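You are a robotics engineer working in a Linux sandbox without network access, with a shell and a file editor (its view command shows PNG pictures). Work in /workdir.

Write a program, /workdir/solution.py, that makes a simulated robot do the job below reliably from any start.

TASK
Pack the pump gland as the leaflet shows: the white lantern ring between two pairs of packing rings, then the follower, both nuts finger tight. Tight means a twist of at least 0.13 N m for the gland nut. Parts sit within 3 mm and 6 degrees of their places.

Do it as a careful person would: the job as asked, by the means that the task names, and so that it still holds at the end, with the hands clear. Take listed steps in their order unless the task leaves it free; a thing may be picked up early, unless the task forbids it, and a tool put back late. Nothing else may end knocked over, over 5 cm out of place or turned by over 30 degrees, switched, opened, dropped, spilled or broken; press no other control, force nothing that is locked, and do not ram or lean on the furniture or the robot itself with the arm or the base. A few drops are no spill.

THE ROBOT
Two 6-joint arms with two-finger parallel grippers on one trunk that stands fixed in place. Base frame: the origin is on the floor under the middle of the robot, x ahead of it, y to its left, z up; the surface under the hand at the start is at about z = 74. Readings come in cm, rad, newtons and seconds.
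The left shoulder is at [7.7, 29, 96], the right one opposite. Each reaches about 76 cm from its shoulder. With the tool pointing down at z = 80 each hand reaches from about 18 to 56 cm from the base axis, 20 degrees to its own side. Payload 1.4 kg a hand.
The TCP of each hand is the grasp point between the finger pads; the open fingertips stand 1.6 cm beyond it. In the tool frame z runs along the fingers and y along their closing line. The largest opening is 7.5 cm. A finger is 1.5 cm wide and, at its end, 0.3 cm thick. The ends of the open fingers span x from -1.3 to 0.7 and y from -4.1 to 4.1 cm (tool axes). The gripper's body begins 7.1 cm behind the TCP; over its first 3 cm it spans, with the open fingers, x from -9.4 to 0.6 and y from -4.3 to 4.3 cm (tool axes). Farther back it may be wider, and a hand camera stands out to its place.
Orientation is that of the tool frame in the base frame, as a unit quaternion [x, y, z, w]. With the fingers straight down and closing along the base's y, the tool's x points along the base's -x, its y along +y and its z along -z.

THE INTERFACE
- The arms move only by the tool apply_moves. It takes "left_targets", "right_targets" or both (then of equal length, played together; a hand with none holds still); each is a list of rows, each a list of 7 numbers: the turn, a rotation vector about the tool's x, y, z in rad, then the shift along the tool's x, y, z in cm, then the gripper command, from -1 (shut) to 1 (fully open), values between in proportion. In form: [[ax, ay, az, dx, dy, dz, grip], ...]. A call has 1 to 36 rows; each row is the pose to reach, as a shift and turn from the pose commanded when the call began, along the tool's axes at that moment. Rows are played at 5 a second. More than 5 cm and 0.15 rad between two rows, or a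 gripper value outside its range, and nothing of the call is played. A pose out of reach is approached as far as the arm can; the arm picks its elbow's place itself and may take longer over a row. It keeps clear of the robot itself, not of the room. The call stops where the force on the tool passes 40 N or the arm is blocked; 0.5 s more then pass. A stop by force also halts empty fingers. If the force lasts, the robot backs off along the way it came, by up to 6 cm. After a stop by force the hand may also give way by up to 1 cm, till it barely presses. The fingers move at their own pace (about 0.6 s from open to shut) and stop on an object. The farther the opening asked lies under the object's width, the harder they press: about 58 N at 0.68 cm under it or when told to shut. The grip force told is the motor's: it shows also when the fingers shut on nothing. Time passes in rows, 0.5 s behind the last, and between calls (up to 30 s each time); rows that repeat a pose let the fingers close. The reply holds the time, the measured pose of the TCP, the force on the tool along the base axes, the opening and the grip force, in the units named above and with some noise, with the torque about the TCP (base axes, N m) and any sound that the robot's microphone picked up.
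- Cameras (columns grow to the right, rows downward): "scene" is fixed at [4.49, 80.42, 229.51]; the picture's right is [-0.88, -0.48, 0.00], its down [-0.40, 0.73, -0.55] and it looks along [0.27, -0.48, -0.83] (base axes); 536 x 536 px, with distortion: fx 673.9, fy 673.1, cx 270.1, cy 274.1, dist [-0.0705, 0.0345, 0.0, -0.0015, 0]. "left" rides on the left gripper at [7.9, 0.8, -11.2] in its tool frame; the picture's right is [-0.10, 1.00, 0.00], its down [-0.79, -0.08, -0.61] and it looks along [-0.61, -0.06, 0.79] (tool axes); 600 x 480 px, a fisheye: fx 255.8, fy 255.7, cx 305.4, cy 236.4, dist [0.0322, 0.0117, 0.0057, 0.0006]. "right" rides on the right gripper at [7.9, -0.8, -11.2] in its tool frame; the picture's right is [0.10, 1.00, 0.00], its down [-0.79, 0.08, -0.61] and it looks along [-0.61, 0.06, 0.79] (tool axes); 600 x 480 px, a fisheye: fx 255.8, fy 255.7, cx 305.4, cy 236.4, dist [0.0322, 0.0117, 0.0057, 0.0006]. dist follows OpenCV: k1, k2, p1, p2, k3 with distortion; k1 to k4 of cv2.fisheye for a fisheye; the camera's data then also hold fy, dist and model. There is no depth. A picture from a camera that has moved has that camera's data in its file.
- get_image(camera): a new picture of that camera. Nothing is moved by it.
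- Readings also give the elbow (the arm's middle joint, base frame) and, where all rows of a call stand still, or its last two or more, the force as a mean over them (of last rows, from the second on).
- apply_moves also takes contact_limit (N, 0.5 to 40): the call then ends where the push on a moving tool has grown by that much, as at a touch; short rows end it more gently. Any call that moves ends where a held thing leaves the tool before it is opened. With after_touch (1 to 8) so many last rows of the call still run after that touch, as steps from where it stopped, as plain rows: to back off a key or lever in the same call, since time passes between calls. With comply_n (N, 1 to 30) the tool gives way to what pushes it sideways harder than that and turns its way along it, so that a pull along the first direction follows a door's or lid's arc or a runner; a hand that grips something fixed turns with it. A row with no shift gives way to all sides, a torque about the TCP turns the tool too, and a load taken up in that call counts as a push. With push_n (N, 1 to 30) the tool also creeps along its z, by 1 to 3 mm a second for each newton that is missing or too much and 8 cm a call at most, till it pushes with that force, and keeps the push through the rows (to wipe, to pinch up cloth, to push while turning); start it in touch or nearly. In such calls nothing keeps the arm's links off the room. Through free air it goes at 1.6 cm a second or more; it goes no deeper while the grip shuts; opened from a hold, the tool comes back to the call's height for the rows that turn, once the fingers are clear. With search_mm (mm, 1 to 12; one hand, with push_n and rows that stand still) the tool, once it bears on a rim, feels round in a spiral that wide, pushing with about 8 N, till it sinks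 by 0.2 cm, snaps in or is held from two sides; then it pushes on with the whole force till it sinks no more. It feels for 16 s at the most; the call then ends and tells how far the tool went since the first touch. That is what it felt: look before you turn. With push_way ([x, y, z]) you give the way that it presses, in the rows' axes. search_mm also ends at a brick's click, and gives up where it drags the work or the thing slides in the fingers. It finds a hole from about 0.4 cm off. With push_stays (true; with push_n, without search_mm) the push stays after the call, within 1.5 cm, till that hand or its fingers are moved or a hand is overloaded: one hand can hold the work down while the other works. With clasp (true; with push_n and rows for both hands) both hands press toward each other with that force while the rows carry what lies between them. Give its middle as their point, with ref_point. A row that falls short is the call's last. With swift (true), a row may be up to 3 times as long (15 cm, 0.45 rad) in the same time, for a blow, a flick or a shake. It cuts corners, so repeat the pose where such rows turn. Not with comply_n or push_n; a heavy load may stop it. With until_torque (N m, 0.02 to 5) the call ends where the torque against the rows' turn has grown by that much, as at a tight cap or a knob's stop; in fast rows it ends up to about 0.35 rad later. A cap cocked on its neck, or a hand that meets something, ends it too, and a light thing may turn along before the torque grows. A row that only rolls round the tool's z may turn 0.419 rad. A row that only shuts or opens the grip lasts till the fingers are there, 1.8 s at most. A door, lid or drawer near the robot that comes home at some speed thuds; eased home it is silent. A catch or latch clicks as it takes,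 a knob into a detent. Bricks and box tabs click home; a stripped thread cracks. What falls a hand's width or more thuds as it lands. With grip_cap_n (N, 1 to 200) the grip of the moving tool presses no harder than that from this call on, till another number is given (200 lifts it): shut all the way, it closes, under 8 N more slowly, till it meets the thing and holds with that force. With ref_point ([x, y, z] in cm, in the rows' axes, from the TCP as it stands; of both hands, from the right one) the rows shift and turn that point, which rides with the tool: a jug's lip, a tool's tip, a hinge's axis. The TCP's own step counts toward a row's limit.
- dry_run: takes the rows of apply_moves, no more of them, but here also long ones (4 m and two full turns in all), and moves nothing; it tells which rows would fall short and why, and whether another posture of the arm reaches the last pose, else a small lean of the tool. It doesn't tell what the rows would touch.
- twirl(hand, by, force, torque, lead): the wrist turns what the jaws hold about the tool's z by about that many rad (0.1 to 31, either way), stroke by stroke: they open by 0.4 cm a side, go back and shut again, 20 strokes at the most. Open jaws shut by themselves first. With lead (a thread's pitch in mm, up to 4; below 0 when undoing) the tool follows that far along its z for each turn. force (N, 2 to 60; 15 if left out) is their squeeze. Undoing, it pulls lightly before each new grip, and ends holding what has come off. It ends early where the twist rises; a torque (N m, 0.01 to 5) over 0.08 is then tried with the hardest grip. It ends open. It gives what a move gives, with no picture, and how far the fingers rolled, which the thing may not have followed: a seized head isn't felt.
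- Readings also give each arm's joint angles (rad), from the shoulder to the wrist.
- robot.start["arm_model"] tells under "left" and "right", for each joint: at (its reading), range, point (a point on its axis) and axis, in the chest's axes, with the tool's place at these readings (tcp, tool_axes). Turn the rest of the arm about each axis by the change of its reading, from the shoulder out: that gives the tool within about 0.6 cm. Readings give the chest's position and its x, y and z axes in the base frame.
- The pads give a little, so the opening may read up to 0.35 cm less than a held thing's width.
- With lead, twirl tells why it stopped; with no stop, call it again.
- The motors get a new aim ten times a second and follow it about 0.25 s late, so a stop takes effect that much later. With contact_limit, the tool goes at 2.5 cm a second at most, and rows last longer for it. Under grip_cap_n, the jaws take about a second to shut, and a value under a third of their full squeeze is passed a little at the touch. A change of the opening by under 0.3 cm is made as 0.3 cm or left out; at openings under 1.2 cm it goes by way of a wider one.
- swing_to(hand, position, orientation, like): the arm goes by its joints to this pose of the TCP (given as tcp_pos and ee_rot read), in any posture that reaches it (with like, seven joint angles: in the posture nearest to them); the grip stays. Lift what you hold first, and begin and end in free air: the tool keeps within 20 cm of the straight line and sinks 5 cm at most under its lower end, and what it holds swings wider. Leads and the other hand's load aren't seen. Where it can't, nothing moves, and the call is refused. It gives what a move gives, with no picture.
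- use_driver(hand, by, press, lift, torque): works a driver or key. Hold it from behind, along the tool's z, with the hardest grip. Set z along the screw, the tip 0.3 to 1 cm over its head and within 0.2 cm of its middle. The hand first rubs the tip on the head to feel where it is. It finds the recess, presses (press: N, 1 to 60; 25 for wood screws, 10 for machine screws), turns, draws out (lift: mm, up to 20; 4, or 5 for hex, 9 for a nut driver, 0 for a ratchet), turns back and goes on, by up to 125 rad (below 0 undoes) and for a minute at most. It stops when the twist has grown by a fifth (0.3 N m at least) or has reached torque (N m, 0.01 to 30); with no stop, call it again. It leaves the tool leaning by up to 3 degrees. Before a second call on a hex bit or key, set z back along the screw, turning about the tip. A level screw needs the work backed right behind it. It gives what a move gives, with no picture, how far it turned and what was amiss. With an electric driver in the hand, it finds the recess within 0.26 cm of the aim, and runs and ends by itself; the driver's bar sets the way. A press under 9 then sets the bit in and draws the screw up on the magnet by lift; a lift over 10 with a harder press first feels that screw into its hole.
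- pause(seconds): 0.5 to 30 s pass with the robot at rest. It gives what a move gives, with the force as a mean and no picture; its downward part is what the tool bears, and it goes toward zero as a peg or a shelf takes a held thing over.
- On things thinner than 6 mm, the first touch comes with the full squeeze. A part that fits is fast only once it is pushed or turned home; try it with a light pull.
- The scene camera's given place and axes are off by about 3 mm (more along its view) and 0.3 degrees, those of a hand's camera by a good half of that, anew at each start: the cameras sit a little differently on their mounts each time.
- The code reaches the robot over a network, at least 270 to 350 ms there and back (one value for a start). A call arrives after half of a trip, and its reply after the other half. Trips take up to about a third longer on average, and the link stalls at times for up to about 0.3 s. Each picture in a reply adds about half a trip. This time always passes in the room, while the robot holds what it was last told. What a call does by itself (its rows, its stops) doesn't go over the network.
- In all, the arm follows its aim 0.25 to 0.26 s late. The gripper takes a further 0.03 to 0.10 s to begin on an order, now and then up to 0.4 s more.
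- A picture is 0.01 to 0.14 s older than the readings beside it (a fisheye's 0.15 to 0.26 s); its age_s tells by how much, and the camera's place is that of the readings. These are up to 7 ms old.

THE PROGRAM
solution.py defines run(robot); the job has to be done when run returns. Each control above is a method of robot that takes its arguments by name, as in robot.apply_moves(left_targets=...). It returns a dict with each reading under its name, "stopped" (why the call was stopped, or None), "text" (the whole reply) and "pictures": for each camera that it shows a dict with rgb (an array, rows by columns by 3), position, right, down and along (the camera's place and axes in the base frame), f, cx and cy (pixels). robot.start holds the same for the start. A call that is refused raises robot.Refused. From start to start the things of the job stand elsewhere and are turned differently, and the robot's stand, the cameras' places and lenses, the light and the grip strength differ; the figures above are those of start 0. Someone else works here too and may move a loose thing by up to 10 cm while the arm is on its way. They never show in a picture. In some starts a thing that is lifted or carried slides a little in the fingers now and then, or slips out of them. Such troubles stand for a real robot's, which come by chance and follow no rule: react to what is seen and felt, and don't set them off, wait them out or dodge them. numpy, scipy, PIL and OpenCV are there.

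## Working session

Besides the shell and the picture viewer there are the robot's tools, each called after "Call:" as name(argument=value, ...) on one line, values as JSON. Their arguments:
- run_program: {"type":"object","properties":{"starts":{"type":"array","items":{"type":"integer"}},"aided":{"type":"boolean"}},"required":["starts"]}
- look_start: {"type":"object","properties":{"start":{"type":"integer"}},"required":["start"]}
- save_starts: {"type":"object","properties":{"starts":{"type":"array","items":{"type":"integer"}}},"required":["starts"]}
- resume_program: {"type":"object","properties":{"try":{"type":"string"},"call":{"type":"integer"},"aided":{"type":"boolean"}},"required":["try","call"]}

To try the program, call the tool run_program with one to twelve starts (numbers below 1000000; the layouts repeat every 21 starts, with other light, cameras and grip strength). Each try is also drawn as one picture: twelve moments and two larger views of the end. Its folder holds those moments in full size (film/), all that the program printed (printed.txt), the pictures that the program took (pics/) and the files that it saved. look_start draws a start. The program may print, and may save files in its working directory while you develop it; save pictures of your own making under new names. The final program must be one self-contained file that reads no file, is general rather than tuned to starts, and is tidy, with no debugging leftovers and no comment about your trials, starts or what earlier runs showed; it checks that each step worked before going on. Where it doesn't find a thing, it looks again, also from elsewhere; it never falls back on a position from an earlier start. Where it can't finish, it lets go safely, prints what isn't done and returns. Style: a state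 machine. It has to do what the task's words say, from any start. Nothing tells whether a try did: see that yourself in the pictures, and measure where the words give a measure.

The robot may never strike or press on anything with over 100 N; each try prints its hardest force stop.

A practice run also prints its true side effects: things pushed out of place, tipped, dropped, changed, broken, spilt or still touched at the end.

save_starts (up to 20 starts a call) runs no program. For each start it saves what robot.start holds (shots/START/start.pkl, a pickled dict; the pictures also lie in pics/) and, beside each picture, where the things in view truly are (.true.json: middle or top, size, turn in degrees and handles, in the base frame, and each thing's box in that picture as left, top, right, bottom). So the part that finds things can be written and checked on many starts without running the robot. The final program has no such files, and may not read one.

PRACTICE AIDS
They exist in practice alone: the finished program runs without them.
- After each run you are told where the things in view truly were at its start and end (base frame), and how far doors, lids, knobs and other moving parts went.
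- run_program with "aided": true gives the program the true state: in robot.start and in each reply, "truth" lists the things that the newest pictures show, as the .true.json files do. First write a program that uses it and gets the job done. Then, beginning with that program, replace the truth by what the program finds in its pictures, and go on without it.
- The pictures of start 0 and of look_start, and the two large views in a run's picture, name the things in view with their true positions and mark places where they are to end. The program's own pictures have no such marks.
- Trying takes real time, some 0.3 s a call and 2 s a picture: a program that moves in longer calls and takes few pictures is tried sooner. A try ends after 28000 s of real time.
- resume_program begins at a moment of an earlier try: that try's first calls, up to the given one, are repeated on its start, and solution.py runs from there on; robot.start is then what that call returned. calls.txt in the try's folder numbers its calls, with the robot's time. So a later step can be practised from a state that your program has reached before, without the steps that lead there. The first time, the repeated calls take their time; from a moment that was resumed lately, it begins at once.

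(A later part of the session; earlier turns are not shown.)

```bash
cd /workdir && cat src/f_plan.py && cat src/c_kin.py
```

```text
# ------------------------------------------------------------------ planning

TRAVEL_HEIGHT = 15.5                       # of the fingers over the bench, clear of the pump
LEANS = np.radians([20, 28, 35, 42, 49])
STROKE = np.radians(120)                   # one turn of the wrist at a nut
RELAY_COST = 8                             # of setting a part down to take it anew
LEAFLET_SLOPE = 0.33                       # how far the leaflet leans back for each cm of height

Plan = namedtuple("Plan", "cost hand part heading lean opening seat_heading")


def grip_pose(kind, foot, heading, lean):
    """The tool's pose that holds a part whose foot is at that point."""
    tool = hand_pose((0, 0, 0), heading, lean)
    return shifted(tool, foot + kind.grip_height * UP - 0.2 * level_way(heading) - carry(tool, CORNER))


def raised(pose):
    """The tool's pose, lifted to the travel height if it is lower."""
    return shifted(pose, max(0, TABLE + TRAVEL_HEIGHT - carry(pose, CORNER)[2]) * UP)


def bearing(hand, point):
    return np.arctan2(*(point - hand.shoulder)[1::-1])


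def awkwardness(hand, point, heading, lean):
    return (wrap(heading - bearing(hand, point)) / 1.2) ** 2 + ((lean - 0.58) / 0.28) ** 2


def strain(hand, *poses):
    """The cost of a stretched arm in the worst of some poses; infinite out of reach."""
    chain, angles, worst = hand.chain, None, 0
    for pose in poses:
        angles, miss = chain.solve(pose, angles)
        if miss > 0.05 or angles[ELBOW] < 0.5 or np.minimum(angles - chain.low, chain.high - angles).min() < 0.08:
            return np.inf
        worst = max(worst, 14 * max(0, 1.05 - angles[ELBOW]) ** 2)
    return worst


class Bench:
    """What is known to stand on the bench, and the ways to pick things up among it."""

    def __init__(self):
        self.pump, self.parts, self.leaflet = None, [], np.zeros((0, 2))
        self.fitted, self.failed = [], []

    def take_stock(self, view):
        """Enters the parts that a picture shows, and gives them."""
        screens = [(PUMP, self.pump)] + self.fitted
        self.leaflet = np.r_[self.leaflet, find_leaflet(view, screens)]
        found = find_parts(view, screens)
        self.parts = found + [part for part in self.parts if not any(part.overlaps(new) for new in found)]
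        return found

    def forget(self, part):
        self.parts = [other for other in self.parts if other is not part]

    def gap(self, points, but=None):
        """How near some points come to anything on the bench but one part."""
        things = [(PUMP, self.pump)] + [(part.kind.shape, part.pose) for part in self.parts if part is not but]
        gaps = []
        for shape, pose in things:
            local = carry(inverse(pose), points)
            if np.linalg.norm(local[:, :2], axis=1).min() < 15:
                gaps += [prism.gap(local) for prism in shape]
        if len(self.leaflet):
            card = Prism(np.c_[self.leaflet, np.zeros(len(self.leaflet))], TABLE, TABLE + 27)
            gaps.append(card.gap(points - (points[:, 2:] - TABLE) * (LEAFLET_SLOPE, 0, 0)))
        return min(gaps, default=np.inf)

    def pick_cost(self, hand, part, heading, lean):
        """The cost of taking a part this way, and the fingers' opening for it."""
        tool = grip_pose(part.kind, part.pose[:3, 3], heading, lean)
        cost = strain(hand, tool, shifted(tool, 3 * UP))
        if cost == np.inf:
            return cost, None
        cost += min(2, 0.4 * strain(hand, raised(tool)))
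        gaps = [self.gap(carry(tool, hand_points(opening)), part) for opening in part.kind.openings]
        return min((cost + tight + 6 * max(0, 1.2 - gap) ** 2 if gap > 0.1 else np.inf, opening)
                   for tight, (gap, opening) in enumerate(zip(gaps, part.kind.openings)))

    def seat_cost(self, hand, kind, seat, grip, lean):
        """The cost of the best way to hold a part over its seat, and the hand's heading: None for a relay."""
        foot = seat[:3, 3]
        if kind is GLAND_FOLLOWER and lean == LEANS[-1]:
            return RELAY_COST, None
        if kind is GLAND_FOLLOWER:
            ways = [[yaw_of(seat) + grip - turn_in_grip(kind, grip) + half] for half in (0, np.pi)]
        elif kind is GLAND_NUT:
            ways = [bearing(hand, foot) + np.array([0.5, -0.5]) * STROKE - aside for aside in (0, 0.1, 0.2)]
        else:
            ways = [[bearing(hand, foot) + aside] for aside in (0, -0.3, 0.3)]
        cost, heading = min(
            (np.mean([awkwardness(hand, foot, heading, lean) for heading in way])
             + strain(hand, *[grip_pose(kind, foot + rise * UP, heading, lean) for heading in way for rise in (0, 1)]), way[0])
            for way in ways)
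        return (cost, heading) if cost < RELAY_COST else (RELAY_COST, None)

    def letdowns(self, hand, part, heading, lean):
        """A cost for each failed try that was much like this one."""
        return sum((1 + (plan.lean == lean) + (abs(wrap(plan.heading - heading)) < 0.3))
                   for plan in self.failed if plan.hand is hand and plan.part.distance(part) < 2)

    def free_spots(self):
        """Places on the bench, those first that both hands reach best."""
        handy = self.pump[:3, 3] - (16, 0, 0)
        return sorted(BENCH[::10, 75:175:10].reshape(-1, 3), key=lambda spot: np.linalg.norm((spot - handy) * (2, 1, 0)))

    def plan(self, hands, parts, seat):
        """The cheapest way to bring one of the parts to its seat, or None. The first hand is preferred."""
        options = []
        for hand, part, lean in product(hands, parts, LEANS):
            foot = part.pose[:3, 3]
            far = np.linalg.norm(foot - hand.shoulder) / 8 + 0.3 * (hand is not hands[0])
            for grip, cost in part.kind.grips.items():
                heading = wrap(yaw_of(part.pose) + np.radians(grip))
                if abs(wrap(heading - bearing(hand, foot))) < 1.9:
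                    cost += far + awkwardness(hand, foot, heading, lean) + self.letdowns(hand, part, heading, lean)
                    options.append((cost, hand, part, grip, heading, lean))
        best, seat_costs = None, {}
        for cost, hand, part, grip, heading, lean in sorted(options, key=lambda option: option[0]):
            limit = best.cost if best else np.inf
            if cost >= limit:
                break
            key = hand, lean, grip if part.kind is GLAND_FOLLOWER else None
            if key not in seat_costs:
                seat_costs[key] = self.seat_cost(hand, part.kind, seat, np.radians(grip), lean)
            seat_cost, seat_heading = seat_costs[key]
            if cost + seat_cost < limit:
                pick_cost, opening = self.pick_cost(hand, part, heading, lean)
                if cost + seat_cost + pick_cost < limit:
                    best = Plan(cost + seat_cost + pick_cost, hand, part, heading, lean, opening, seat_heading)
        return best


# ---------------------------------------------------------------- kinematics

JOINTS = [0, 1, 3, 4, 5, 6]
SHOULDER, ELBOW, LEAST_BEND = 1, 2, 0.42


def hand_pose(point, heading, lean):
    """The tool with its fingers down and leaning toward the heading, closing level across it."""
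    return frame(point, heading * UP) @ frame(turn=(0, np.pi - lean, 0))


class Chain:
    """Forward and inverse kinematics of one arm."""

    def __init__(self, model, chest):
        self.home = np.array(model["at"])[JOINTS]
        self.low, self.high = np.array(model["range"])[JOINTS].T
        self.points = carry(chest, model["point"])[JOINTS]
        self.axes = unit(np.array(model["axis"])[JOINTS] @ chest[:3, :3].T)
        self.cross = [np.cross(np.eye(3), axis) for axis in self.axes]
        self.tool = chest @ frame(model["tcp"], Rotation.from_matrix(np.array(model["tool_axes"]).T).as_rotvec())

    def forward(self, angles):
        """The tool's pose and its Jacobian."""
        turn, shift, axes, points = np.eye(3), np.zeros(3), [], []
        for angle, axis, point, cross in zip(angles - self.home, self.axes, self.points, self.cross):
            axes.append(turn @ axis)
            points.append(turn @ point + shift)
            turn = turn @ (np.eye(3) + np.sin(angle) * cross + (1 - np.cos(angle)) * cross @ cross)
            shift = points[-1] - turn @ point
        pose = np.eye(4)
        pose[:3, :3], pose[:3, 3] = turn, shift
        pose = pose @ self.tool
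        return pose, np.c_[np.cross(axes, pose[:3, 3] - np.array(points)), axes].T

    def solve(self, target, seed=None, bend=LEAST_BEND):
        """Joint angles for a pose or the nearest to it, and how far (about cm) they miss it."""
        angles = np.array(self.home if seed is None else seed)
        weights, low = np.array([1, 1, 1, 20, 20, 20]), np.where(np.arange(6) == ELBOW, bend, self.low)
        for _ in range(40):
            pose, jacobian = self.forward(angles)
            error = weights * np.r_[target[:3, 3] - pose[:3, 3], turn_of(target @ inverse(pose))]
            jacobian, free = jacobian * weights[:, None], np.ones(6, bool)
            for _ in range(2):
                slopes = jacobian * free
                step = slopes.T @ np.linalg.solve(slopes @ slopes.T + 0.3 * np.eye(6), error)
                free &= np.where(step > 0, angles < self.high, angles > low)
            if np.abs(step).max() < 2e-5:
                break
            angles = np.clip(angles + step / max(1, np.abs(step).max() / 0.4), low, self.high)
        return angles, np.linalg.norm(error)
```

```bash
cd /workdir && sed -n 1,270p src/g_job.py
```

```text
# --------------------------------------------------------- the state machine

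ORDER = [PACKING_RING, PACKING_RING, LANTERN_RING, PACKING_RING, PACKING_RING, GLAND_FOLLOWER, GLAND_NUT, GLAND_NUT]
STACK_TOP, FOLLOWER_NECK, NUT_DOWN = 7.8, 1.62, 10.46
GRIP_FORCE, FIRM_GRIP_FORCE = 30, 60
TIGHT = 0.26                               # N m over the arm's own friction
TIGHTENING_STEP = np.radians(7)
EASY_BEND = 0.7
ON_STUD = [0.03, 0.03, 0.15, 0.005, 0.005, 0.25]     # how well the pose of a nut on its stud is known
MOST_TROUBLES = 25
MOST_TURNS = 12 * 2 * np.pi
PITCH = 0.15

# Places to look from: hand, x, y, z, heading and lean in degrees.
LOOKOUTS = [("right", 42, -20, 97, 15, 20), ("left", 42, 10, 97, -15, 20),
            ("right", 30, -28, 97, 0, 5), ("left", 30, 10, 97, -15, 5),
            ("right", 52, -30, 95, 35, 25), ("left", 52, 12, 95, -40, 25),
            ("right", 44, -42, 97, -15, 20), ("left", 44, 32, 97, 10, 20)]


@dataclass
class Nut:
    """A nut that has been put on a stud."""
    plan: Plan
    pose: np.ndarray
    drag: float = 0.0      # the twist that the arm reads while the nut still runs free
    turned: float = 0.0    # since the hand came to it


class Job:
    """Each state is a method that does one step, checks it, and gives the next state."""

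    def __init__(self, robot):
        self.hands = [Hand(robot, "right"), Hand(robot, "left")]
        self.bench = Bench()
        self.done = self.troubles = self.setbacks = self.lookouts = 0
        self.plan = self.held = None
        self.nuts, self.to_tighten, self.rounds = {}, [-1, 1], 0

    @property
    def hand(self):
        return self.hands[0]

    @property
    def all_on(self):
        return self.done == len(ORDER)

    @property
    def kind(self):
        return GLAND_NUT if self.all_on else ORDER[self.done]

    @property
    def side(self):
        """Which stud is in work."""
        return self.to_tighten[0] if self.all_on else 1 if self.done < len(ORDER) - 1 else -1

    @property
    def nut(self):
        return self.nuts.get(self.side)

    @property
    def seat(self):
        """Where the part in work goes on: the top of the shaft or of a stud."""
        return self.bench.pump @ frame((0, STUD_Y * self.side, STUD_TOP) if self.kind is GLAND_NUT else SHAFT_TOP * UP)

    # Moving and looking.

    def use(self, hand):
        """Makes a hand the working one, with the other out of its way."""
        if hand is not self.hand:
            self.park(self.hand)
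            self.hands.reverse()

    def park(self, hand):
        side = np.sign(hand.shoulder[1])
        self.travel(hand, hand_pose((27, 40 * side, 101), 0.35 * side, 0.1))

    def rise(self, hand):
        """Straight up to the travel height."""
        start, bend = hand.pose, min(EASY_BEND, hand.angles[ELBOW])
        lift = (raised(start) - start)[:3, 3]
        if lift[2] > 1.5:
            hand.follow([hand.chain.solve(shifted(start, share * lift), hand.angles, bend)[0] for share in (0.2, 0.5, 1)])

    def travel(self, hand, goal, opening=None):
        """Up, and across to the goal with the fingers at an opening."""
        self.rise(hand)
        hand.wanted = opening or hand.wanted
        solve, path = partial(hand.chain.solve, bend=EASY_BEND), []
        end = solve(raised(goal))[0]
        if np.linalg.norm((goal - hand.pose)[:2, 3]) > 8:
            hand.expect(end)
        for angles in np.linspace(hand.angles, end, 5)[1:]:
            path.append(solve(raised(hand.chain.forward(angles)[0]), angles)[0])
        hand.follow(path + [solve(goal, end)[0]])

    def look(self, doubt=0.006, span=9):
        """A picture from the working hand; the pump in it tells where that hand truly is."""
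        hand, pump = self.hand, self.bench.pump
        view = hand.picture()
        screens = self.bench.fitted + [(part.kind.shape, part.pose) for part in self.bench.parts]
        screens += [(NUT, nut.pose) for nut in self.nuts.values()]
        if self.held is not None:
            screens.append((self.kind.shape, hand.pose @ self.held))
        for doubt, span, enough in ((doubt, span, 0.55), (0.03, 40, 0.68)):
            fit = fit_thing(view, PUMP, pump, hand.doubt_about(pump, doubt), span, screens)
            if fit.share > enough and fit.count > 40:
                hand.believe(pump @ inverse(fit.pose) @ hand.pose)
                view.eye, view.anchored = hand.pose @ hand.mount, True
                break
        return view

    def see_part(self, view, guess, doubt, span=6):
        """The pose of the part in work, near a guess; it looks wider if it isn't right there."""
        if self.kind is not PACKING_RING:
            view.blocked = view.unlit
        shape = NUT_OVER_FOLLOWER if self.kind is GLAND_NUT and guess[2, 3] > TABLE + FLANGE_TOP else self.kind.shape
        screens = [(PUMP, self.bench.pump)]
        fit = fit_thing(view, shape, guess, doubt, span, screens)
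        if fit.share < 0.62:
            wider = fit_thing(view, shape, guess, doubt * 9 if np.ndim(doubt) == 2 else np.multiply(doubt, 3), 17, screens)
            fit = wider if wider.share > fit.share + 0.1 else fit
        if fit.share < 0.5 or fit.count < 30:
            raise Trouble(f"the {self.kind.name} isn't where it should be")
        return fit.pose

    @property
    def holding(self):
        return self.held is not None and self.hand.opening > 0.8 * self.kind.width

    def see_held(self):
        """The pose of the part in the fingers, in which it may have slid."""
        if not self.holding:
            raise Trouble(f"the {self.kind.name} has left the fingers")
        view = self.look()
        axes = np.kron(np.eye(2), self.held[:3, :3].T) * [0.12, 0.04, 0.12, 0.02, 0.05, 0.02]
        pose = self.see_part(view, self.hand.pose @ self.held, axes @ axes.T)
        self.held = inverse(self.hand.pose) @ pose
        return pose

    def tool_for(self, foot, heading=None):
        """The tool's pose that has the held part upright with its foot at a point; with no heading, over its seat."""
        tool = hand_pose((0, 0, 0), self.plan.seat_heading if heading is None else heading, self.plan.lean)
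        part = tool @ self.held
        turn = np.cross(part[:3, 2], UP)
        if self.kind is GLAND_FOLLOWER and heading is None:
            turn[2] = wrap(yaw_of(self.bench.pump) - yaw_of(part), np.pi)
        tool = frame(turn=turn) @ tool
        return shifted(tool, foot - (tool @ self.held)[:3, 3])

    def on_axis(self, height):
        """The point at a height over the bench on the shaft's or the stud's axis."""
        return self.seat[:3, 3] * (1, 1, 0) + (TABLE + height) * UP

    def lower_to(self, height):
        self.hand.move(self.tool_for(self.on_axis(height)), pace=0.2, free=False)

    def let_go(self):
        self.hand.open_to(min(FULL_OPENING, self.hand.opening + 1.5))
        self.held, self.hand.load = None, 0.0

    def next_part(self):
        self.done += 1
        self.lookouts = self.setbacks = 0
        self.bench.failed = []
        return self.choose

    # States.

    def begin(self):
        for hand in self.hands:
            hand.calibrate(View(hand.robot.start["pictures"][hand.name]))
        self.park(self.hands[1])
        return self.locate_pump

    def go_to_lookout(self):
        name, x, y, z, heading, lean = LOOKOUTS[self.lookouts % len(LOOKOUTS)]
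        self.lookouts += 1
        self.use(next(hand for hand in self.hands if hand.name == name))
        self.travel(self.hand, hand_pose((x, y, z), *np.radians([heading, lean])), FULL_OPENING)

    def locate_pump(self):
        sightings = {}
        while len(sightings) < 2:
            if self.lookouts >= 2 * len(LOOKOUTS):
                return self.give_up
            self.go_to_lookout()
            view = self.hand.picture()
            found = find_pump(view, self.hand)
            if found:
                sightings[self.hand] = view, self.hand.angles, *found
        first, second = (sighting[2] for sighting in sightings.values())
        self.bench.pump = first @ frame((inverse(first) @ second)[:3, 3] / 2,
                                        wrap(yaw_of(second) - yaw_of(first), np.pi) / 2 * UP)
        for hand, (view, angles, _, seen) in sightings.items():
            seen = seen @ frame(turn=np.pi * UP * (seen[:3, 0] @ first[:3, 0] < 0))
            view.eye, view.anchored = self.bench.pump @ inverse(seen) @ view.eye, True
            hand.believe(view.eye @ inverse(hand.mount), angles)
            self.bench.take_stock(view)
        self.lookouts = 0
        return self.choose

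    def search(self):
        if self.lookouts >= 2 * len(LOOKOUTS):
            return self.give_up
        self.go_to_lookout()
        self.bench.take_stock(self.look(0.012, 14))
        return self.choose

    def choose(self):
        if self.all_on:
            return self.reach_nut
        self.plan = self.bench.plan(self.hands, [part for part in self.bench.parts if part.kind is self.kind], self.seat)
        return self.approach if self.plan else self.search

    def approach(self):
        plan = self.plan
        self.use(plan.hand)
        self.travel(self.hand, raised(grip_pose(self.kind, plan.part.pose[:3, 3], plan.heading, plan.lean)), plan.opening)
        found = self.bench.take_stock(self.look(0.012, 14))
        self.bench.forget(plan.part)
        same = [part for part in found if part.kind is self.kind and part.distance(plan.part) < 3]
        self.plan = self.bench.plan([self.hand], same, self.seat)
        return self.descend if self.plan else self.choose

    def descend(self):
        hand, plan, part = self.hand, self.plan, self.plan.part
        heading = plan.heading - yaw_of(part.pose)

        def goal(rise=0.0):
            return grip_pose(self.kind, part.pose[:3, 3] + rise * UP, yaw_of(part.pose) + heading, plan.lean)

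        self.travel(hand, raised(goal()), plan.opening)
        hand.move(goal(6), goal(3))
        part.pose = self.see_part(self.look(), part.pose, [0.6, 0.6, 0.25, 0.015, 0.015, 0.15], 12)
        hand.move(goal(0.35), pace=0.25)
        for _ in range(4):
            part.pose = self.see_part(self.look(), part.pose, [0.3, 0.3, 0.15, 0.01, 0.01, 0.1])
            error = goal()[:3, 3] - hand.pose[:3, 3]
            if np.linalg.norm(error[:2]) < 0.25 and -0.2 * min(self.kind.height, 1.5) < error[2] < 0.2:
                return self.grasp
            hand.home_in(hand.pose[:3, 3], error)
        raise Trouble(f"the fingers don't get round the {self.kind.name}")

    def grasp(self):
        hand, part = self.hand, self.plan.part
        self.bench.forget(part)
        turn = turn_in_grip(self.kind, self.plan.heading - yaw_of(part.pose))
        hand.open_to(0, grip_cap_n=GRIP_FORCE)
        if not 0.9 < hand.opening / self.kind.width < 1.25:
            raise Trouble(f"the fingers missed the {self.kind.name}")
        self.held, hand.load = inverse(hand.pose) @ part.pose @ frame(turn=turn * UP), self.kind.weight
        self.held[1, 3] = 0
        pose = self.see_part(self.look(), hand.pose @ self.held, [0.15, 0.15, 0.1, 0.02, 0.02, 0.15])
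        self.held = inverse(hand.pose) @ pose
        return self.set_down if self.plan.seat_heading is None else self.align

    def set_down(self):
        hand = self.hand
        for spot in self.bench.free_spots():
            tool = self.tool_for(spot, bearing(hand, spot))
            room = np.vstack([carry(tool, hand_points(FULL_OPENING))]
                             + [carry(tool @ self.held, prism.corners) for prism in self.kind.shape])
            if self.bench.gap(room) > 1.5 and strain(hand, tool) < 1:
                break
        self.travel(hand, shifted(tool, 4 * UP))
        self.look()
        hand.move(shifted(tool, UP), shifted(tool, -0.3 * UP), pace=0.3, free=False)
```

```bash
cd /workdir && sed -n 270,520p src/g_job.py
```

```text
        hand.move(shifted(tool, UP), shifted(tool, -0.3 * UP), pace=0.3, free=False)
        self.bench.parts.append(Part(self.kind, frame(spot, yaw_of(tool @ self.held) * UP)))
        self.let_go()
        return self.choose

    def align(self):
        """Brings the part just over the shaft or stud, where a dip will put it on."""
        hand, top = self.hand, self.seat[:3, 3]
        near, skew_limit = (0.08, 2.5) if self.kind is GLAND_FOLLOWER else (0.08 if self.kind is GLAND_NUT else 0.11, 5)
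        self.travel(hand, self.tool_for(top + 2 * UP))
        for _ in range(8):
            foot = self.see_held()[:3, 3]
            goal = self.tool_for(hand.dip_end(top, top[2] + 0.5))
            shift, turn = (goal @ self.held)[:3, 3] - foot, turn_of(goal @ inverse(hand.pose))
            aside = np.linalg.norm(hand.dip_end(foot, top[2]) - top)
            square = self.kind is not GLAND_FOLLOWER or abs(turn[2]) < 0.03
            if aside < 0.2 and foot[2] < top[2] - 0.1 or aside < near and shift[2] > -0.5 and square:
                return self.start_nut if self.kind is GLAND_NUT else self.thread_shaft
            if np.degrees(np.linalg.norm(turn[:2])) > skew_limit or aside > 0.8:
                hand.move(shifted(goal, 0.5 * UP), pace=0.3)
            else:
                hand.home_in(foot, shift, turn)
        raise Trouble(f"the {self.kind.name} can't be lined up")

    def thread_shaft(self):
        foot = (self.hand.pose @ self.held)[:3, 3]
        self.hand.dip(foot, foot[2] - self.seat[2, 3] + 1.4)
        part = self.see_held()
        if part[2, 3] > self.seat[2, 3] - 0.35 or np.linalg.norm((part - self.seat)[:2, 3]) > 0.25:
            raise Trouble(f"the {self.kind.name} didn't go over the shaft")
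        return self.thread_studs if self.kind is GLAND_FOLLOWER else self.drop_ring

    def drop_ring(self):
        self.lower_to(FLANGE_TOP + 0.3)
        self.look()
        if (self.hand.pose @ self.held)[2, 3] > TABLE + SHAFT_TOP - 1.2:
            raise Trouble(f"the {self.kind.name} sticks on the shaft")
        self.let_go()
        return self.check_ring

    def check_ring(self):
        view, pump = self.look(), self.bench.pump[:3, 3]
        way = pump - view.eye[:3, 3]
        fit = fit_thing(view, FREE_SHAFT, frame(pump, np.arctan2(way[1], way[0]) * UP), [0.04] * 3 + [0.002] * 3)
        if fit.share > 0.55:
            return self.next_part()
        self.setbacks += 1
        return self.tamp_ring if self.setbacks < 6 else self.give_up

    def tamp_ring(self):
        """Presses with both fingertips on a ring that hangs at the bore's mouth, and stirs it."""
        hand, heading = self.hand, self.plan.seat_heading

        def tool(height, aside=(0, 0, 0)):
            return grip_pose(PACKING_RING, self.on_axis(height) + aside, heading, self.plan.lean)

        hand.move(tool(SHAFT_TOP - 0.7), pace=0.3)
        hand.open_to(3.3)
        stir = [tool(FLANGE_TOP - 0.3, 0.25 * level_way(heading + way)) for way in np.pi * np.array([0, 1, 0.5, 1.5])]
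        hand.move(tool(FLANGE_TOP - 0.3), *stir, tool(FLANGE_TOP + 1.5), pace=0.2, free=False)
        hand.open_to(5.8)
        return self.check_ring

    def thread_studs(self):
        hand, touch = self.hand, STUD_TOP - FOLLOWER_NECK
        for twist in (0, 0.04, 0.06, 0.08):
            self.lower_to(touch + 0.5)
            foot = self.see_held()[:3, 3]
            turn = turn_of(self.tool_for(foot) @ inverse(hand.pose))[2]
            down = self.on_axis(touch - 1.2) - foot
            hand.nudge(foot, np.r_[0, 0, 0, 0, 0, turn], *[np.r_[down, 0, 0, turn + side * twist] for side in (0, 1, -1, 0)], free=False)
            if self.see_held()[2, 3] < TABLE + touch - 0.35:
                return self.seat_follower
        raise Trouble("the follower doesn't go over the studs")

    def seat_follower(self):
        hand = self.hand
        for press in (0.8, 1.5, 2.2, 3.0):
            self.lower_to(STACK_TOP - press)
            foot = self.see_held()[:3, 3]
            if foot[2] < TABLE + STACK_TOP + 0.2:
                self.lower_to(foot[2] - TABLE)
                self.let_go()
                self.bench.fitted = [(FOLLOWER, self.bench.pump @ frame(STACK_TOP * UP))]
                return self.next_part()
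            hand.nudge(foot, *[(0, 0, -0.5) + 0.3 * level_way(way) for way in np.pi * np.array([0, 1, 0.5, 1.5])], free=False)
        raise Trouble("the follower doesn't go down on the packing")

    def start_nut(self):
        """Sets the nut on the stud, turns it, and tries with a light pull whether it has caught."""
        hand, seat, first = self.hand, self.seat[:3, 3], self.plan.seat_heading
        self.nuts[self.side] = Nut(self.plan, frame(seat - 0.2 * UP, (first - STROKE) * UP))
        foot = (hand.pose @ self.held)[:3, 3]
        hand.dip(foot, foot[2] - seat[2] + 0.7)
        self.see_held()
        hand.move(*[self.tool_for(seat - 0.45 * UP, first - share * STROKE) for share in np.linspace(0.1, 1, 10)], free=False)
        hand.nudge(self.see_held()[:3, 3], 0.8 * UP, free=False)
        foot = self.see_held()[:3, 3]
        if foot[2] > seat[2] + 0.1:
            raise Trouble("the nut hasn't caught the thread")
        hand.nudge(foot, -0.1 * UP, free=False)
        self.held = None
        return self.grip_nut

    def at_nut(self, heading, rise=0.0):
        return grip_pose(GLAND_NUT, self.nut.pose[:3, 3] + rise * UP, heading, self.plan.lean)

    def flats_heading(self):
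        """The heading nearest to the start of a stroke at which the fingers meet two flats of the nut."""
        middle = self.plan.seat_heading - 0.3
        return middle + wrap(yaw_of(self.nut.pose) - middle, np.pi / 3)

    def swing(self, heading, **options):
        """Swings the hand about the nut on the stud."""
        way = heading - self.hand.heading
        shares = np.linspace(1, 0, 2 + int(abs(way) / 0.235))[1:]
        self.hand.move(*[self.at_nut(heading - share * way) for share in shares], **options)

    def note_nut(self, seen):
        self.nut.pose = frame((*self.seat[:2, 3], seen[2, 3]), yaw_of(seen) * UP)

    def reach_nut(self):
        """Brings the open fingers to the nut on a stud, if one is there."""
        self.plan, self.nut.turned = self.nut.plan, 0.0
        self.use(self.plan.hand)
        self.travel(self.hand, self.at_nut(self.flats_heading(), 3), GLAND_NUT.openings[0])
        view = self.look()
        guesses = [self.nut.pose @ frame(rise * UP, yaw * UP) for rise in (0, 0.25) for yaw in np.radians([0, 20, 40])]
        fits = [fit_thing(view, NUT_OVER_FOLLOWER, guess, ON_STUD, 0, [(PUMP, self.bench.pump)]) for guess in guesses]
        fit = max(fits, key=lambda fit: fit.share)
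        if fit.share < 0.5:
            if not self.all_on:
                del self.nuts[self.side]
            raise Trouble("no nut is seen on the stud")
        self.note_nut(fit.pose)
        self.hand.move(*[self.at_nut(self.flats_heading(), rise) for rise in (2, 0.2)], pace=0.25)
        return self.grip_nut

    def grip_nut(self):
        """Swings the open fingers back to the start of a stroke and shuts them on the nut."""
        hand, nut = self.hand, self.nut
        hand.wanted = GLAND_NUT.openings[0]
        self.swing(self.flats_heading())
        for _ in range(4):
            self.note_nut(self.see_part(self.look(), nut.pose, ON_STUD, 0))
            if not self.all_on and nut.pose[2, 3] < TABLE + NUT_DOWN:
                self.next_part()
                return self.grip_nut if self.all_on else self.choose
            goal = self.at_nut(self.flats_heading())
            error = (goal - hand.pose)[:3, 3]
            if abs(self.flats_heading() - hand.heading) > 0.14:
                self.swing(self.flats_heading())
                continue
            if np.linalg.norm(error) > (0.15 if self.all_on else 0.3):
                hand.home_in(hand.pose[:3, 3], error)
            if np.linalg.norm(error) < 0.6:
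                break
        hand.open_to(0, grip_cap_n=FIRM_GRIP_FORCE if self.all_on else GRIP_FORCE)
        if not 0.9 < hand.opening / GLAND_NUT.width < 1.25:
            raise Trouble("the fingers missed the nut on the stud")
        return self.tighten_nut if self.all_on else self.run_nut_down

    def turn_nut(self, heading):
        before = self.hand.heading
        self.swing(heading, free=False)
        turn = before - self.hand.heading
        self.nut.pose = frame(self.nut.pose[:3, 3] - PITCH * turn / (2 * np.pi) * UP, self.hand.heading * UP)
        self.nut.turned += turn

    def run_nut_down(self):
        """One stroke. Neither nut is tightened before both are down, or the follower would tilt."""
        self.turn_nut(self.plan.seat_heading - STROKE)
        self.nut.drag += 0.4 * (self.hand.twist - self.nut.drag)
        return self.grip_nut if self.nut.turned < MOST_TURNS else self.give_up

    def tighten_nut(self):
        """One stroke in short steps, which ends where the twist has risen enough."""
        hand, nut = self.hand, self.nut
        for heading in np.arange(hand.heading, self.plan.seat_heading - STROKE, -TIGHTENING_STEP)[1:]:
            self.turn_nut(heading)
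            if hand.twist - nut.drag > TIGHT:
                return self.leave_nut
        return self.grip_nut if nut.turned < MOST_TURNS else self.give_up

    def leave_nut(self):
        """A nut that still turned may have eased the other one, which is then tried again."""
        self.swing(self.hand.heading, free=False)
        self.hand.open_to(GLAND_NUT.openings[0])
        moved, side = self.nut.turned > 0.5, self.to_tighten.pop(0)
        self.rounds += 1
        if moved and not self.to_tighten and self.rounds < 5:
            self.to_tighten.append(-side)
        return self.reach_nut if self.to_tighten else self.withdraw

    def recover(self):
        hand = self.hand
        self.troubles += 1
        self.setbacks += 1
        if self.troubles > MOST_TROUBLES:
            return self.give_up
        if self.holding:
            return self.align if self.setbacks % 3 else self.set_down
        self.held, hand.load = None, 0.0
        hand.wanted = max(hand.opening, self.kind.openings[1])
        if self.kind is GLAND_NUT and self.nut:
            hand.open_to(GLAND_NUT.openings[0])
            return self.reach_nut
        self.rise(hand)
        if self.bench.pump is None:
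            return self.locate_pump
        if self.plan:
            self.bench.forget(self.plan.part)
            self.bench.failed.append(self.plan)
        self.bench.take_stock(self.look(0.012, 14))
        return self.choose

    def give_up(self):
        print("Not done:", ", ".join([kind.name for kind in ORDER[self.done:]] + ["tightening the nuts"]))
        if self.holding:
            with suppress(Trouble, self.hand.robot.Refused):
                self.set_down()
        with suppress(Trouble, self.hand.robot.Refused):
            self.let_go()
        return self.withdraw

    def withdraw(self):
        with suppress(Trouble, self.hand.robot.Refused):
            self.park(self.hand)
        return None


def run(robot):
    job = Job(robot)
    state = job.begin
    while state:
        try:
            state = state()
        except (Trouble, robot.Refused) as trouble:
            print(trouble)
            state = job.recover
```

```bash
cd /workdir && cat src/e_see.py src/b_models.py; cat dev/h2.py; cat mk.sh dev/lg.sh
```

```text
# ------------------------------------------------------------ finding things

CELL = 0.2
BENCH = np.stack(np.meshgrid(np.arange(15, 80, CELL), np.arange(-60, 50, CELL), TABLE), -1)[:, :, 0]


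class Overhead:
    """A picture laid flat on a level above the bench; colours are logarithms over the bench's own."""

    def __init__(self, view, height, screens=()):
        points = BENCH + height * UP
        pixels = np.float32(view.project(carry(inverse(view.eye), points)))
        covered = np.zeros_like(view.blocked)
        for shape, pose in screens:
            for prism in shape:
                view.cover(covered, carry(inverse(view.eye) @ pose, prism.corners))
        steep = unit(view.eye[:3, 3] - points)[..., 2] > 0.3
        self.seen = steep & view.sees(pixels) & (cv2.remap(covered, pixels, None, cv2.INTER_NEAREST) == 0)
        colours = np.log(np.maximum(cv2.blur(view.sample(pixels), (3, 3)), 0) + 4)
        if self.seen.any():
            colours -= np.median(colours[self.seen], axis=0)
        self.colours = colours.transpose(2, 0, 1)

    def where(self, test):
        return test(*self.colours) & self.seen

    def patches(self, test, radius, most=9, shyness=0.7):
        """The middles of round patches of a colour, best first; shyness counts against crowded ones."""
        reach = int((radius + 2.5) / CELL)
        away = np.hypot(*np.mgrid[-reach:reach + 1, -reach:reach + 1]) * CELL
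        inside, around = away <= radius, (away > radius + 1.5) & (away <= radius + 2.5)
        filled = cv2.filter2D(np.float32(self.where(test)), -1, inside / inside.sum())
        crowded = cv2.filter2D(np.float32(self.seen & ~is_bench(*self.colours)), -1, around / around.sum())
        score = filled - shyness * crowded
        found = []
        while score.max() > 0.2 and len(found) < most:
            found.append(BENCH[np.unravel_index(score.argmax(), score.shape)])
            score[np.linalg.norm(BENCH - found[-1], axis=-1) < 1.5 * radius + 0.5] = 0
        return found


def fit_thing(view, shape, guess, doubt, span=0, screens=()):
    """fit_shape in the base frame, after a search of so many pixels; also counts the edge points."""
    to_camera = inverse(view.eye)
    guess, screens = to_camera @ guess, [(other, to_camera @ pose) for other, pose in screens]
    start = search_shape(view, shape, guess, span, screens) if span else None
    reaches = [reach for reach in (16, 12, 8, 6) if reach < span] + [4, 3, 2, 2]
    pose, share = fit_shape(view, shape, guess, doubt, reaches, screens, start)
    return Fit(view.eye @ pose, share, len(visible_edges(view, shape, pose, screens)[0]))


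def find_pump(view, hand):
    """The pump's likeliest pose on the bench and its pose as seen, or None."""
    free = np.diag(np.square([5, 5, 0, 0, 0, 0.5]))
    guesses = [frame(middle, yaw * UP) for middle in Overhead(view, 3.5).patches(is_blue, 5, 2, 0)
               for yaw in np.radians([-60, -30, 0, 30, 60, 90])]
    fits = [fit_thing(view, PUMP, guess, hand.doubt_about(guess, 0.03) + free, 20) for guess in guesses]
    fits = [fit for fit in fits if fit.share > 0.68 and fit.count > 150]
    if not fits:
        return None
    seen = max(fits, key=lambda fit: fit.share).pose
    level = frame((*seen[:2, 3], TABLE), yaw_of(seen) * UP)
    drift = inverse(level) @ seen
    step = free @ np.linalg.solve(hand.doubt_about(level, 0.03) + free, np.r_[drift[:3, 3], turn_of(drift)])
    return level @ frame(step[:3], step[3:]), seen


def find_parts(view, screens):
    """The loose parts that a picture shows lying on the bench."""
    found = []
    doubt, span = ([1, 1, 0.2, 0.01, 0.01, 0.3], 6) if view.anchored else ([1.5, 1.5, 1.5, 0.04, 0.04, 0.3], 9)
    for kind in (GLAND_FOLLOWER, LANTERN_RING, PACKING_RING, GLAND_NUT):
        others = screens + [(part.kind.shape, part.pose) for part in found]
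        for middle in Overhead(view, 0.8 * kind.height, others).patches(kind.colour, kind.radius):
            fits = [fit_thing(view, kind.shape, frame(middle, yaw * UP), doubt, span, others)
                    for yaw in np.radians(kind.trial_yaws)]
            fit = max(fits, key=lambda fit: fit.share)
            part = Part(kind, fit.pose)
            if fit.share > 0.62 and fit.count > 60 and not any(part.overlaps(other) for other in found):
                found.append(part)
    return found


def find_leaflet(view, screens):
    """The corners of the outline that the leaflet's front throws on the bench."""
    white = cv2.morphologyEx(np.uint8(Overhead(view, 0, screens).where(is_white)), cv2.MORPH_OPEN, np.ones((5, 5)))
    _, labels, sizes, _ = cv2.connectedComponentsWithStats(white)
    cells = BENCH[(labels > 0) & (sizes[labels, cv2.CC_STAT_AREA] * CELL ** 2 > 60)][:, :2]
    return cv2.convexHull(np.float32(cells))[:, 0] if len(cells) else np.zeros((0, 2))


# ------------------------------------------------------- the things of the job
# Each shape has its origin in the middle of its foot; lengths are in cm.

TABLE = 74.0
STUD_Y, STUD_TOP, SHAFT_TOP, FLANGE_TOP = 4.8, 11.24, 11.71, 8.31

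PUMP = [
    Prism([(x, y, 0) for x in (-6.9, 6.9) for y in (-8.43, 8.43)], 0, 0.95, NOT_GREEN, foot=False, step=0.8),
    Prism([(0, 0, 5.78)], 0.95, 2.31, BLUE, rounding=0.1, step=0.5),
    Prism([(0, 0, 3.2)], 2.31, 7.2),
    Prism([(-5, 0, 0.8), (-3, 0, 0.8)], 2.31, 5.8),
    Prism([(0, 0, 3.51), (0, 4.77, 1.33), (0, -4.77, 1.33)], 7.2, FLANGE_TOP, BLUE, BLUE,
          [(0, 0, 2.27)], BLUE, rounding=0.08, foot=False),
    Prism([(0, 0, 1.255)], 6.3, SHAFT_TOP, ANY, rounding=0.2, foot=False, step=0.2),
    Prism([(0, STUD_Y, 0.48)], FLANGE_TOP, STUD_TOP, ANY, rounding=0.12, step=0.2),
    Prism([(0, -STUD_Y, 0.48)], FLANGE_TOP, STUD_TOP, ANY, rounding=0.12, step=0.2),
]
PACKING = [Prism([(0, 0, 2.183)], 0.03, 0.97, DARK, None, [(0, 0, 1.26)], DARK, True, rounding=0.23, step=0.2)]
LANTERN = [Prism([(0, 0, 2.177)], 0.04, 1.36, ANY, None, [(0, 0, 1.27)], LIGHT, rounding=0.05, step=0.2)]
FOLLOWER = [
    Prism([(0, 0, 2.16)], 0, 1.62, WARM, rounding=0.1, step=0.25),
    Prism([(0, 0, 2.65), (0, 4.72, 1.275), (0, -4.72, 1.275)], 1.62, 2.47, WARM, WARM,
          [(0, 0, 1.24), (0, STUD_Y, 0.48), (0, -STUD_Y, 0.48)], WARM, rounding=0.08, step=0.25),
]
HEXAGON = [(0.908 * np.cos(a), 0.908 * np.sin(a), 0.05) for a in np.arange(6) * np.pi / 3]
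NUT, NUT_OVER_FOLLOWER = ([Prism(HEXAGON, 0.06, 0.94, mix, ANY, [(0, 0, 0.44)], WARM, step=0.1)] for mix in (WARM, ANY))

# The shaft's sides at the mouth of the bore, seen along x. A ring that hangs there hides them.
FREE_SHAFT = [Wire([([(-0.1, 1.255 * side, 8.0), (-0.1, 1.255 * side, 8.9)], (0, side, 0)) for side in (-1, 1)], ANY, 0.06)]


# Colour tests, on the logarithms of red, green and blue over the bench's own.
def is_bench(r, g, b):
    return (np.abs(r - g) < 0.15) & (np.abs(b - g) < 0.2)


def is_blue(r, g, b):
    return (b - r > 0.45) & (b - g > 0.35)


def is_black(r, g, b):
    return (r - g > 0.13) & (g < -0.3) & (r - b < 0.5)


def is_white(r, g, b):
    return (r > 0.35) & (r - g > 0.15) & (r - b < 0.55)


def is_warm(r, g, b):
    return r - b > 0.6


@dataclass(eq=False)
class Kind:
    """A kind of part, and how it is found and held."""
    name: str
    shape: list
    colour: object
    height: float
    radius: float          # of its round middle
    trial_yaws: range      # degrees; where the search for its turn begins
    grips: dict            # the hand's headings in the part's frame (degrees), each with a cost
    grip_height: float     # of the fingers' lowest corner over its foot
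    width: float           # as the gripper reads it
    openings: tuple        # of the fingers on the way to it: with room to spare, and in a tight spot
    weight: float = 0.0    # N, where it matters to the arm


def grips_around(period, first, costs):
    return {middle + aside: cost for middle in range(first, 360, period)
            for off, cost in costs.items() for aside in (-off, off)}


ANY_GRIP = grips_around(15, 0, {0: 0})
PACKING_RING = Kind("packing ring", PACKING, is_black, 1.0, 2.2, range(1), ANY_GRIP, 0.2, 4.3, (6.2, 5.3))
LANTERN_RING = Kind("lantern ring", LANTERN, is_white, 1.4, 2.2, range(1), ANY_GRIP, 0.3, 4.35, (6.2, 5.3))
GLAND_FOLLOWER = Kind("follower", FOLLOWER, is_warm, 2.5, 2.8, range(0, 180, 30),
                      grips_around(180, 90, {0: 0, 15: 0, 28: 1.5, 39: 3}), 1.0, 5.2, (7.5, 7.0), 3.7)
GLAND_NUT = Kind("nut", NUT, is_warm, 1.0, 0.9, range(0, 60, 20),
                 grips_around(60, 0, {0: 0, 18: 2}), 0.25, 1.62, (3.5, 2.6))


def turn_in_grip(kind, grip):
    """How far a part turns as the fingers shut on it: the follower, till its straight sides lie flat."""
    off = wrap(grip - np.pi / 2, np.pi)
    return off - np.clip(off, -0.29, 0.29) if kind is GLAND_FOLLOWER else 0.0


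@dataclass(eq=False)
class Part:
    kind: Kind
    pose: np.ndarray

    def distance(self, other):
        return np.linalg.norm(self.pose[:2, 3] - other.pose[:2, 3])

    def overlaps(self, other):
        return self.distance(other) < 0.7 * (self.kind.radius + other.kind.radius)


# A finger's cross-sections: z, least x, thickness. Its edge toward the camera is straight.
FULL_OPENING = 7.5
FINGER_X = 0.75
CORNER = np.array([FINGER_X, 0, 1.6])      # the lowest point between the fingers of a leaning hand
FINGER = [(1.6, -0.4, 0.15), (-1.0, -2.85, 0.6), (-3.4, -5.85, 1.7), (-4.6, -9.4, 2.0), (-6.5, -9.4, 2.4)]


def fingertips(opening):
    """The fingertips' outline as the hand's own camera sees it, in the tool's frame."""
    lines = []
    for side in (-1, 1):
        inner = side * opening / 2
        tip, end = (FINGER_X, inner, 1.6), (FINGER_X, inner + side * 0.15, 1.6)
        lines += [([end, (FINGER_X, inner + side * 0.45, 0.0)], (0, side, 0)),
                  ([tip, end], (0, 0, 1)),
                  ([tip, (-0.4, inner, 1.6), (-1.35, inner, 0.6)], (0, -side, 0))]
    return [Wire(lines, DARK, 0.06)]


def hand_blocks(opening):
    """The corners of convex blocks that make up the fingers and the gripper's body."""
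    blocks = [[(x, y, z) for x in (FINGER_X, -9.4) for y in (-4.6, 0, 4.6) for z in (-6.3, -10)]]
    for side in (-1, 1):
        for pair in zip(FINGER, FINGER[1:]):
            blocks.append([(x, side * (opening / 2 + y), z) for z, back, thick in pair
                           for x in (FINGER_X, back) for y in (0, thick)])
    return [np.array(block) for block in blocks]


@cache
def hand_points(opening):
    """Points spread over the fingers, the gripper's body, the wrist and the camera."""
    points = []
    for z in np.arange(1.6, -6.6, -0.5):
        back, thick = (np.interp(-z, [-row[0] for row in FINGER], [row[i] for row in FINGER]) for i in (1, 2))
        points += [(x, side * (opening / 2 + y), z) for x in np.linspace(FINGER_X, back, 5)
                   for side in (-1, 1) for y in (0, thick)]
    half = 4.6 + (FULL_OPENING - opening) / 2
    points += [(x, y, z) for x in np.linspace(FINGER_X, -9.4, 7) for y in np.linspace(-half, half, 9) for z in (-6.5, -10)]
    points += [(x, y, z) for x in (2, 4, 6, 8, 9.5) for y in (-2.3, 0, 2.3) for z in (-9.8, -13)]
    points += [(-4.5 + 4 * np.cos(a), 4 * np.sin(a), z) for a in np.arange(0, 6.2, 0.52) for z in range(-12, -29, -2)]
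    return np.array(points)


# ---- dev harness
import pickle, time, os, sys, types, traceback
np.set_printoptions(precision=2, suppress=True, linewidth=200)
D = np.radians
import builtins
LOG = open('dev.txt', 'w')
def print(*a):
    builtins.print(*a, file=LOG, flush=True)
    if str(a[0]).startswith(('TROUBLE', 'CRASH', 'END', 'Not done')): builtins.print(*a)
class Spy:
    def __init__(s, robot, n=0):
        s.robot = robot; s.start = robot.start; s.log = []; s.n = n; s.t = 0; s.truth = []
        s.keep(robot.start)
    def keep(s, rep):
        s.t = rep.get('t', s.t)
        if rep.get('truth') and rep.get('pictures'): s.truth = rep['truth']
    def __getattr__(s, name):
        f = getattr(s.robot, name)
        if not callable(f) or name == 'Refused': return f
        def call(**kw):
            rep = f(**kw); s.n += 1; s.keep(rep)
            s.log.append((s.n, name, kw, {k: v for k, v in rep.items() if k != 'pictures'}))
            if name != 'get_image':
                h = 'left' if 'left_targets' in kw else 'right'
                extra = [l for l in rep['text'].split('\n') if not l.startswith(('t:', 'left_', 'right_', 'chest', 'truth')) and 'allow a turn' not in l]
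                print('   #%d t%.0f %s rows %d F' % (s.n, s.t, h[0], len(kw.get(h + '_targets', []))), rep[h + '_force'], 'T', rep[h + '_wrist_torque'], 'w', rep[h + '_gripper_width'], rep[h + '_grasp_force'], ('STOPPED %s' % rep['stopped']) if rep.get('stopped') else '', ' '.join(extra)[:300])
            return rep
        return call
def picklable():
    m = sys.modules.setdefault('devsol', types.ModuleType('devsol'))
    for k, c in list(globals().items()):
        if isinstance(c, (type, types.FunctionType)) and c.__module__ in ('<run_path>', 'devsol', '__main__', 'solution'): c.__module__ = 'devsol'; setattr(m, k, c)
KINDS = {k.name: k for k in ORDER}
Kind.__reduce__ = lambda k: (kind_named, (k.name,))
def kind_named(n): return KINDS[n]
SPY = None; FITS = []; VIEWS = []
_fit_thing = fit_thing
def fit_thing(view, shape, guess, doubt, span=0, screens=()):
    f = _fit_thing(view, shape, guess, doubt, span, screens)
    if not hasattr(view, 'fits'): view.fits = []
    view.fits.append((shape, inverse(view.eye) @ f.pose, [(o, inverse(view.eye) @ p) for o, p in screens], f, view.blocked, guess, doubt))
    if shape is FREE_SHAFT: print('      MOUTH %.2f/%d' % (f.share, f.count), [(t['name'][0], t['centre'][2]) for t in view.truth if 'ring' in t['name'] and t['centre'][2] > 75])
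    return f
def show(view):
    fits = getattr(view, 'fits', [])
    fits = [f for f in fits if f[3].share > .6 or f is fits[0] or f is fits[-1]][:14]
    a, b, c, d = (170, 40, 430, 260); sc = 3
    im = cv2.resize((255 * (view.rgb[b:d, a:c, ::-1] / 255) ** .75).astype(np.uint8), None, fx=sc, fy=sc, interpolation=cv2.INTER_CUBIC)
    keep = view.blocked
    for f in fits:
        view.blocked = f[4]
        for u in visible_edges(view, f[0], f[1], f[2])[1]:
            cv2.circle(im, tuple(np.rint((u - (a, b) + .5) * sc * 16 - 8).astype(int)), 14, (0, 255, 255) if f[0] is PUMP else (0, 0, 255), -1, cv2.LINE_AA, 4)
    view.blocked = keep
    cv2.imwrite('o_%03d_%s.jpg' % (view.n, view.state), im, [cv2.IMWRITE_JPEG_QUALITY, 85])
def flush():
    while VIEWS:
        v = VIEWS.pop()
        show(v)
        pickle.dump(dict(picture=v.picture, eye=v.eye, blocked=np.packbits(v.first_blocked), truth=v.truth, state=v.state, extra=v.extra, fits=[([k for k, g in globals().items() if g is f[0] and k.isupper()], f[1], f[3].share, f[3].count, f[5], f[6]) for f in getattr(v, 'fits', [])]), open('v_%03d.pkl' % v.n, 'wb'))
_view_init = View.__init__
def view_init(self, picture): _view_init(self, picture); self.picture = picture
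View.__init__ = view_init
_picture = Hand.picture
def picture(self):
    flush(); v = _picture(self); v.n = SPY.n; v.state = SPY.state; v.truth = SPY.truth; v.first_blocked = v.blocked.copy()
    v.extra = dict(hand=self.name, mount=self.mount, opening=self.opening, angles=self.angles, pump=SPY.job.bench.pump, held=SPY.job.held, done=SPY.job.done); VIEWS.append(v); return v
Hand.picture = picture
_follow = Hand.follow
def follow(self, waypoints, *a, **k):
    at = self.angles; m = self.motors
    try: return _follow(self, waypoints, *a, **k)
    finally:
        i = lambda x: np.rint(1000 * x).astype(int).tolist()
        print('      want', i(waypoints[-1] - at), 'miss', i(waypoints[-1] - self.angles), 'trail', i(self.command - self.motors), 'lag', i(self.lag))
Hand.follow = follow
_look = Job.look
def look(self, *a, **k):
    before = self.hand.offset; v = _look(self, *a, **k); f = v.fits[-1 if v.anchored else 0][3]; h = self.hand
    print('   @%d pump %.2f/%d%s' % (v.n, f.share, f.count, ' WIDE' * (v.anchored and len(v.fits) > 1)), 'jump', h.pose[:3, 3] - h.chain.forward(h.angles - h.offset + before)[0][:3, 3], 'off', (1000 * h.offset).round().astype(int), 'corner', carry(inverse(self.bench.pump) @ h.pose, CORNER))
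    return v
Job.look = look
_see = Job.see_part
def see(self, view, *a, **k):
    try: return _see(self, view, *a, **k)
    finally:
        f = view.fits[-1][3]; P = inverse(self.bench.pump) @ f.pose; H = inverse(self.hand.pose) @ f.pose
        T = [t for t in view.truth if t['name'].split()[-1 if 'gland' in t['name'] else 0] in self.kind.name and 'centre' in t]
        t = min(T, key=lambda t: np.linalg.norm(np.array(t['centre']) - f.pose[:3, 3]), default=None)
        print('      part %.2f/%d' % (f.share, f.count), P[:3, 3], 'tilt', np.degrees(P[:2, 2]).round(1), 'yaw %.1f' % np.degrees(yaw_of(P)), 'inhand', H[:3, 3], 'TRUE' if t else '', *([t['centre'], t['yaw'], t['tilt']] if t else []))
Job.see_part = see
def dump(job, state):
    picklable()
    for h in job.hands: h.robot = None
    pickle.dump((SPY.n, state, job.__dict__), open('s_%03d_%s.pkl' % (SPY.n, state), 'wb'))
    for h in job.hands: h.robot = SPY
RESUME = PATCH = None; STOP_AT = None; STOP_ON_TROUBLE = False
def run(robot):
    global SPY
    if RESUME:
        picklable(); job = Job.__new__(Job); n, name, job.__dict__ = pickle.load(open(RESUME, 'rb')); SPY = Spy(robot, n)
        for h in job.hands: h.robot = SPY
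        if PATCH: name = PATCH(job) or name
        state = getattr(job, name)
    else:
        SPY = Spy(robot); job = Job(SPY); state = job.begin
    SPY.job = job
    try:
        while state:
            SPY.state = state.__name__; dump(job, SPY.state); p = job.plan
            print('== %s done %d call %d t %.0f' % (SPY.state, job.done, SPY.n, SPY.t), *(['%s %s cost %.1f at' % (p.hand.name, p.part.kind.name, p.cost), p.part.pose[:3, 3], 'head %.0f lean %.0f open %.1f seat %.0f' % (np.degrees(p.heading), np.degrees(p.lean), p.opening, np.degrees(p.seat_heading or np.nan))] if SPY.state == 'descend' else []))
            if STOP_AT and STOP_AT(job, SPY.state): break
            try: state = state()
            except (Trouble, robot.Refused) as trouble:
                print('TROUBLE', SPY.state, job.done, SPY.n, trouble)
                state = None if STOP_ON_TROUBLE else job.recover
    except Exception: print('CRASH', traceback.format_exc())
    finally:
        flush(); pickle.dump(SPY.log, open('log.pkl', 'wb')); print('END done', job.done, 't', SPY.t, 'pump', job.bench.pump if job.bench.pump is None else (job.bench.pump[:2, 3], np.degrees(yaw_of(job.bench.pump)).round(1)))
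#!/bin/bash
# usage: mk.sh [extra python lines]   (dev build)
cd /workdir; cat src/*.py dev/h2.py > solution.py; for l in "$@"; do if [ -f "$l" ]; then cat "$l"; else echo "$l"; fi >> solution.py; done; python -m py_compile solution.py
#!/bin/bash
# lg.sh run pattern [n lines] [-w]
if [ "$4" = "-w" ]; then sed -n "/$2/,\$p" /workdir/runs/$1/dev.txt | head -${3:-40} | cut -c1-190; else sed -n "/$2/,\$p" /workdir/runs/$1/dev.txt | grep -v "^      want" | head -${3:-40} | sed 's/ off \[[^]]*\]//; s/ T \[[^]]*\]//'| cut -c1-170; fi
```

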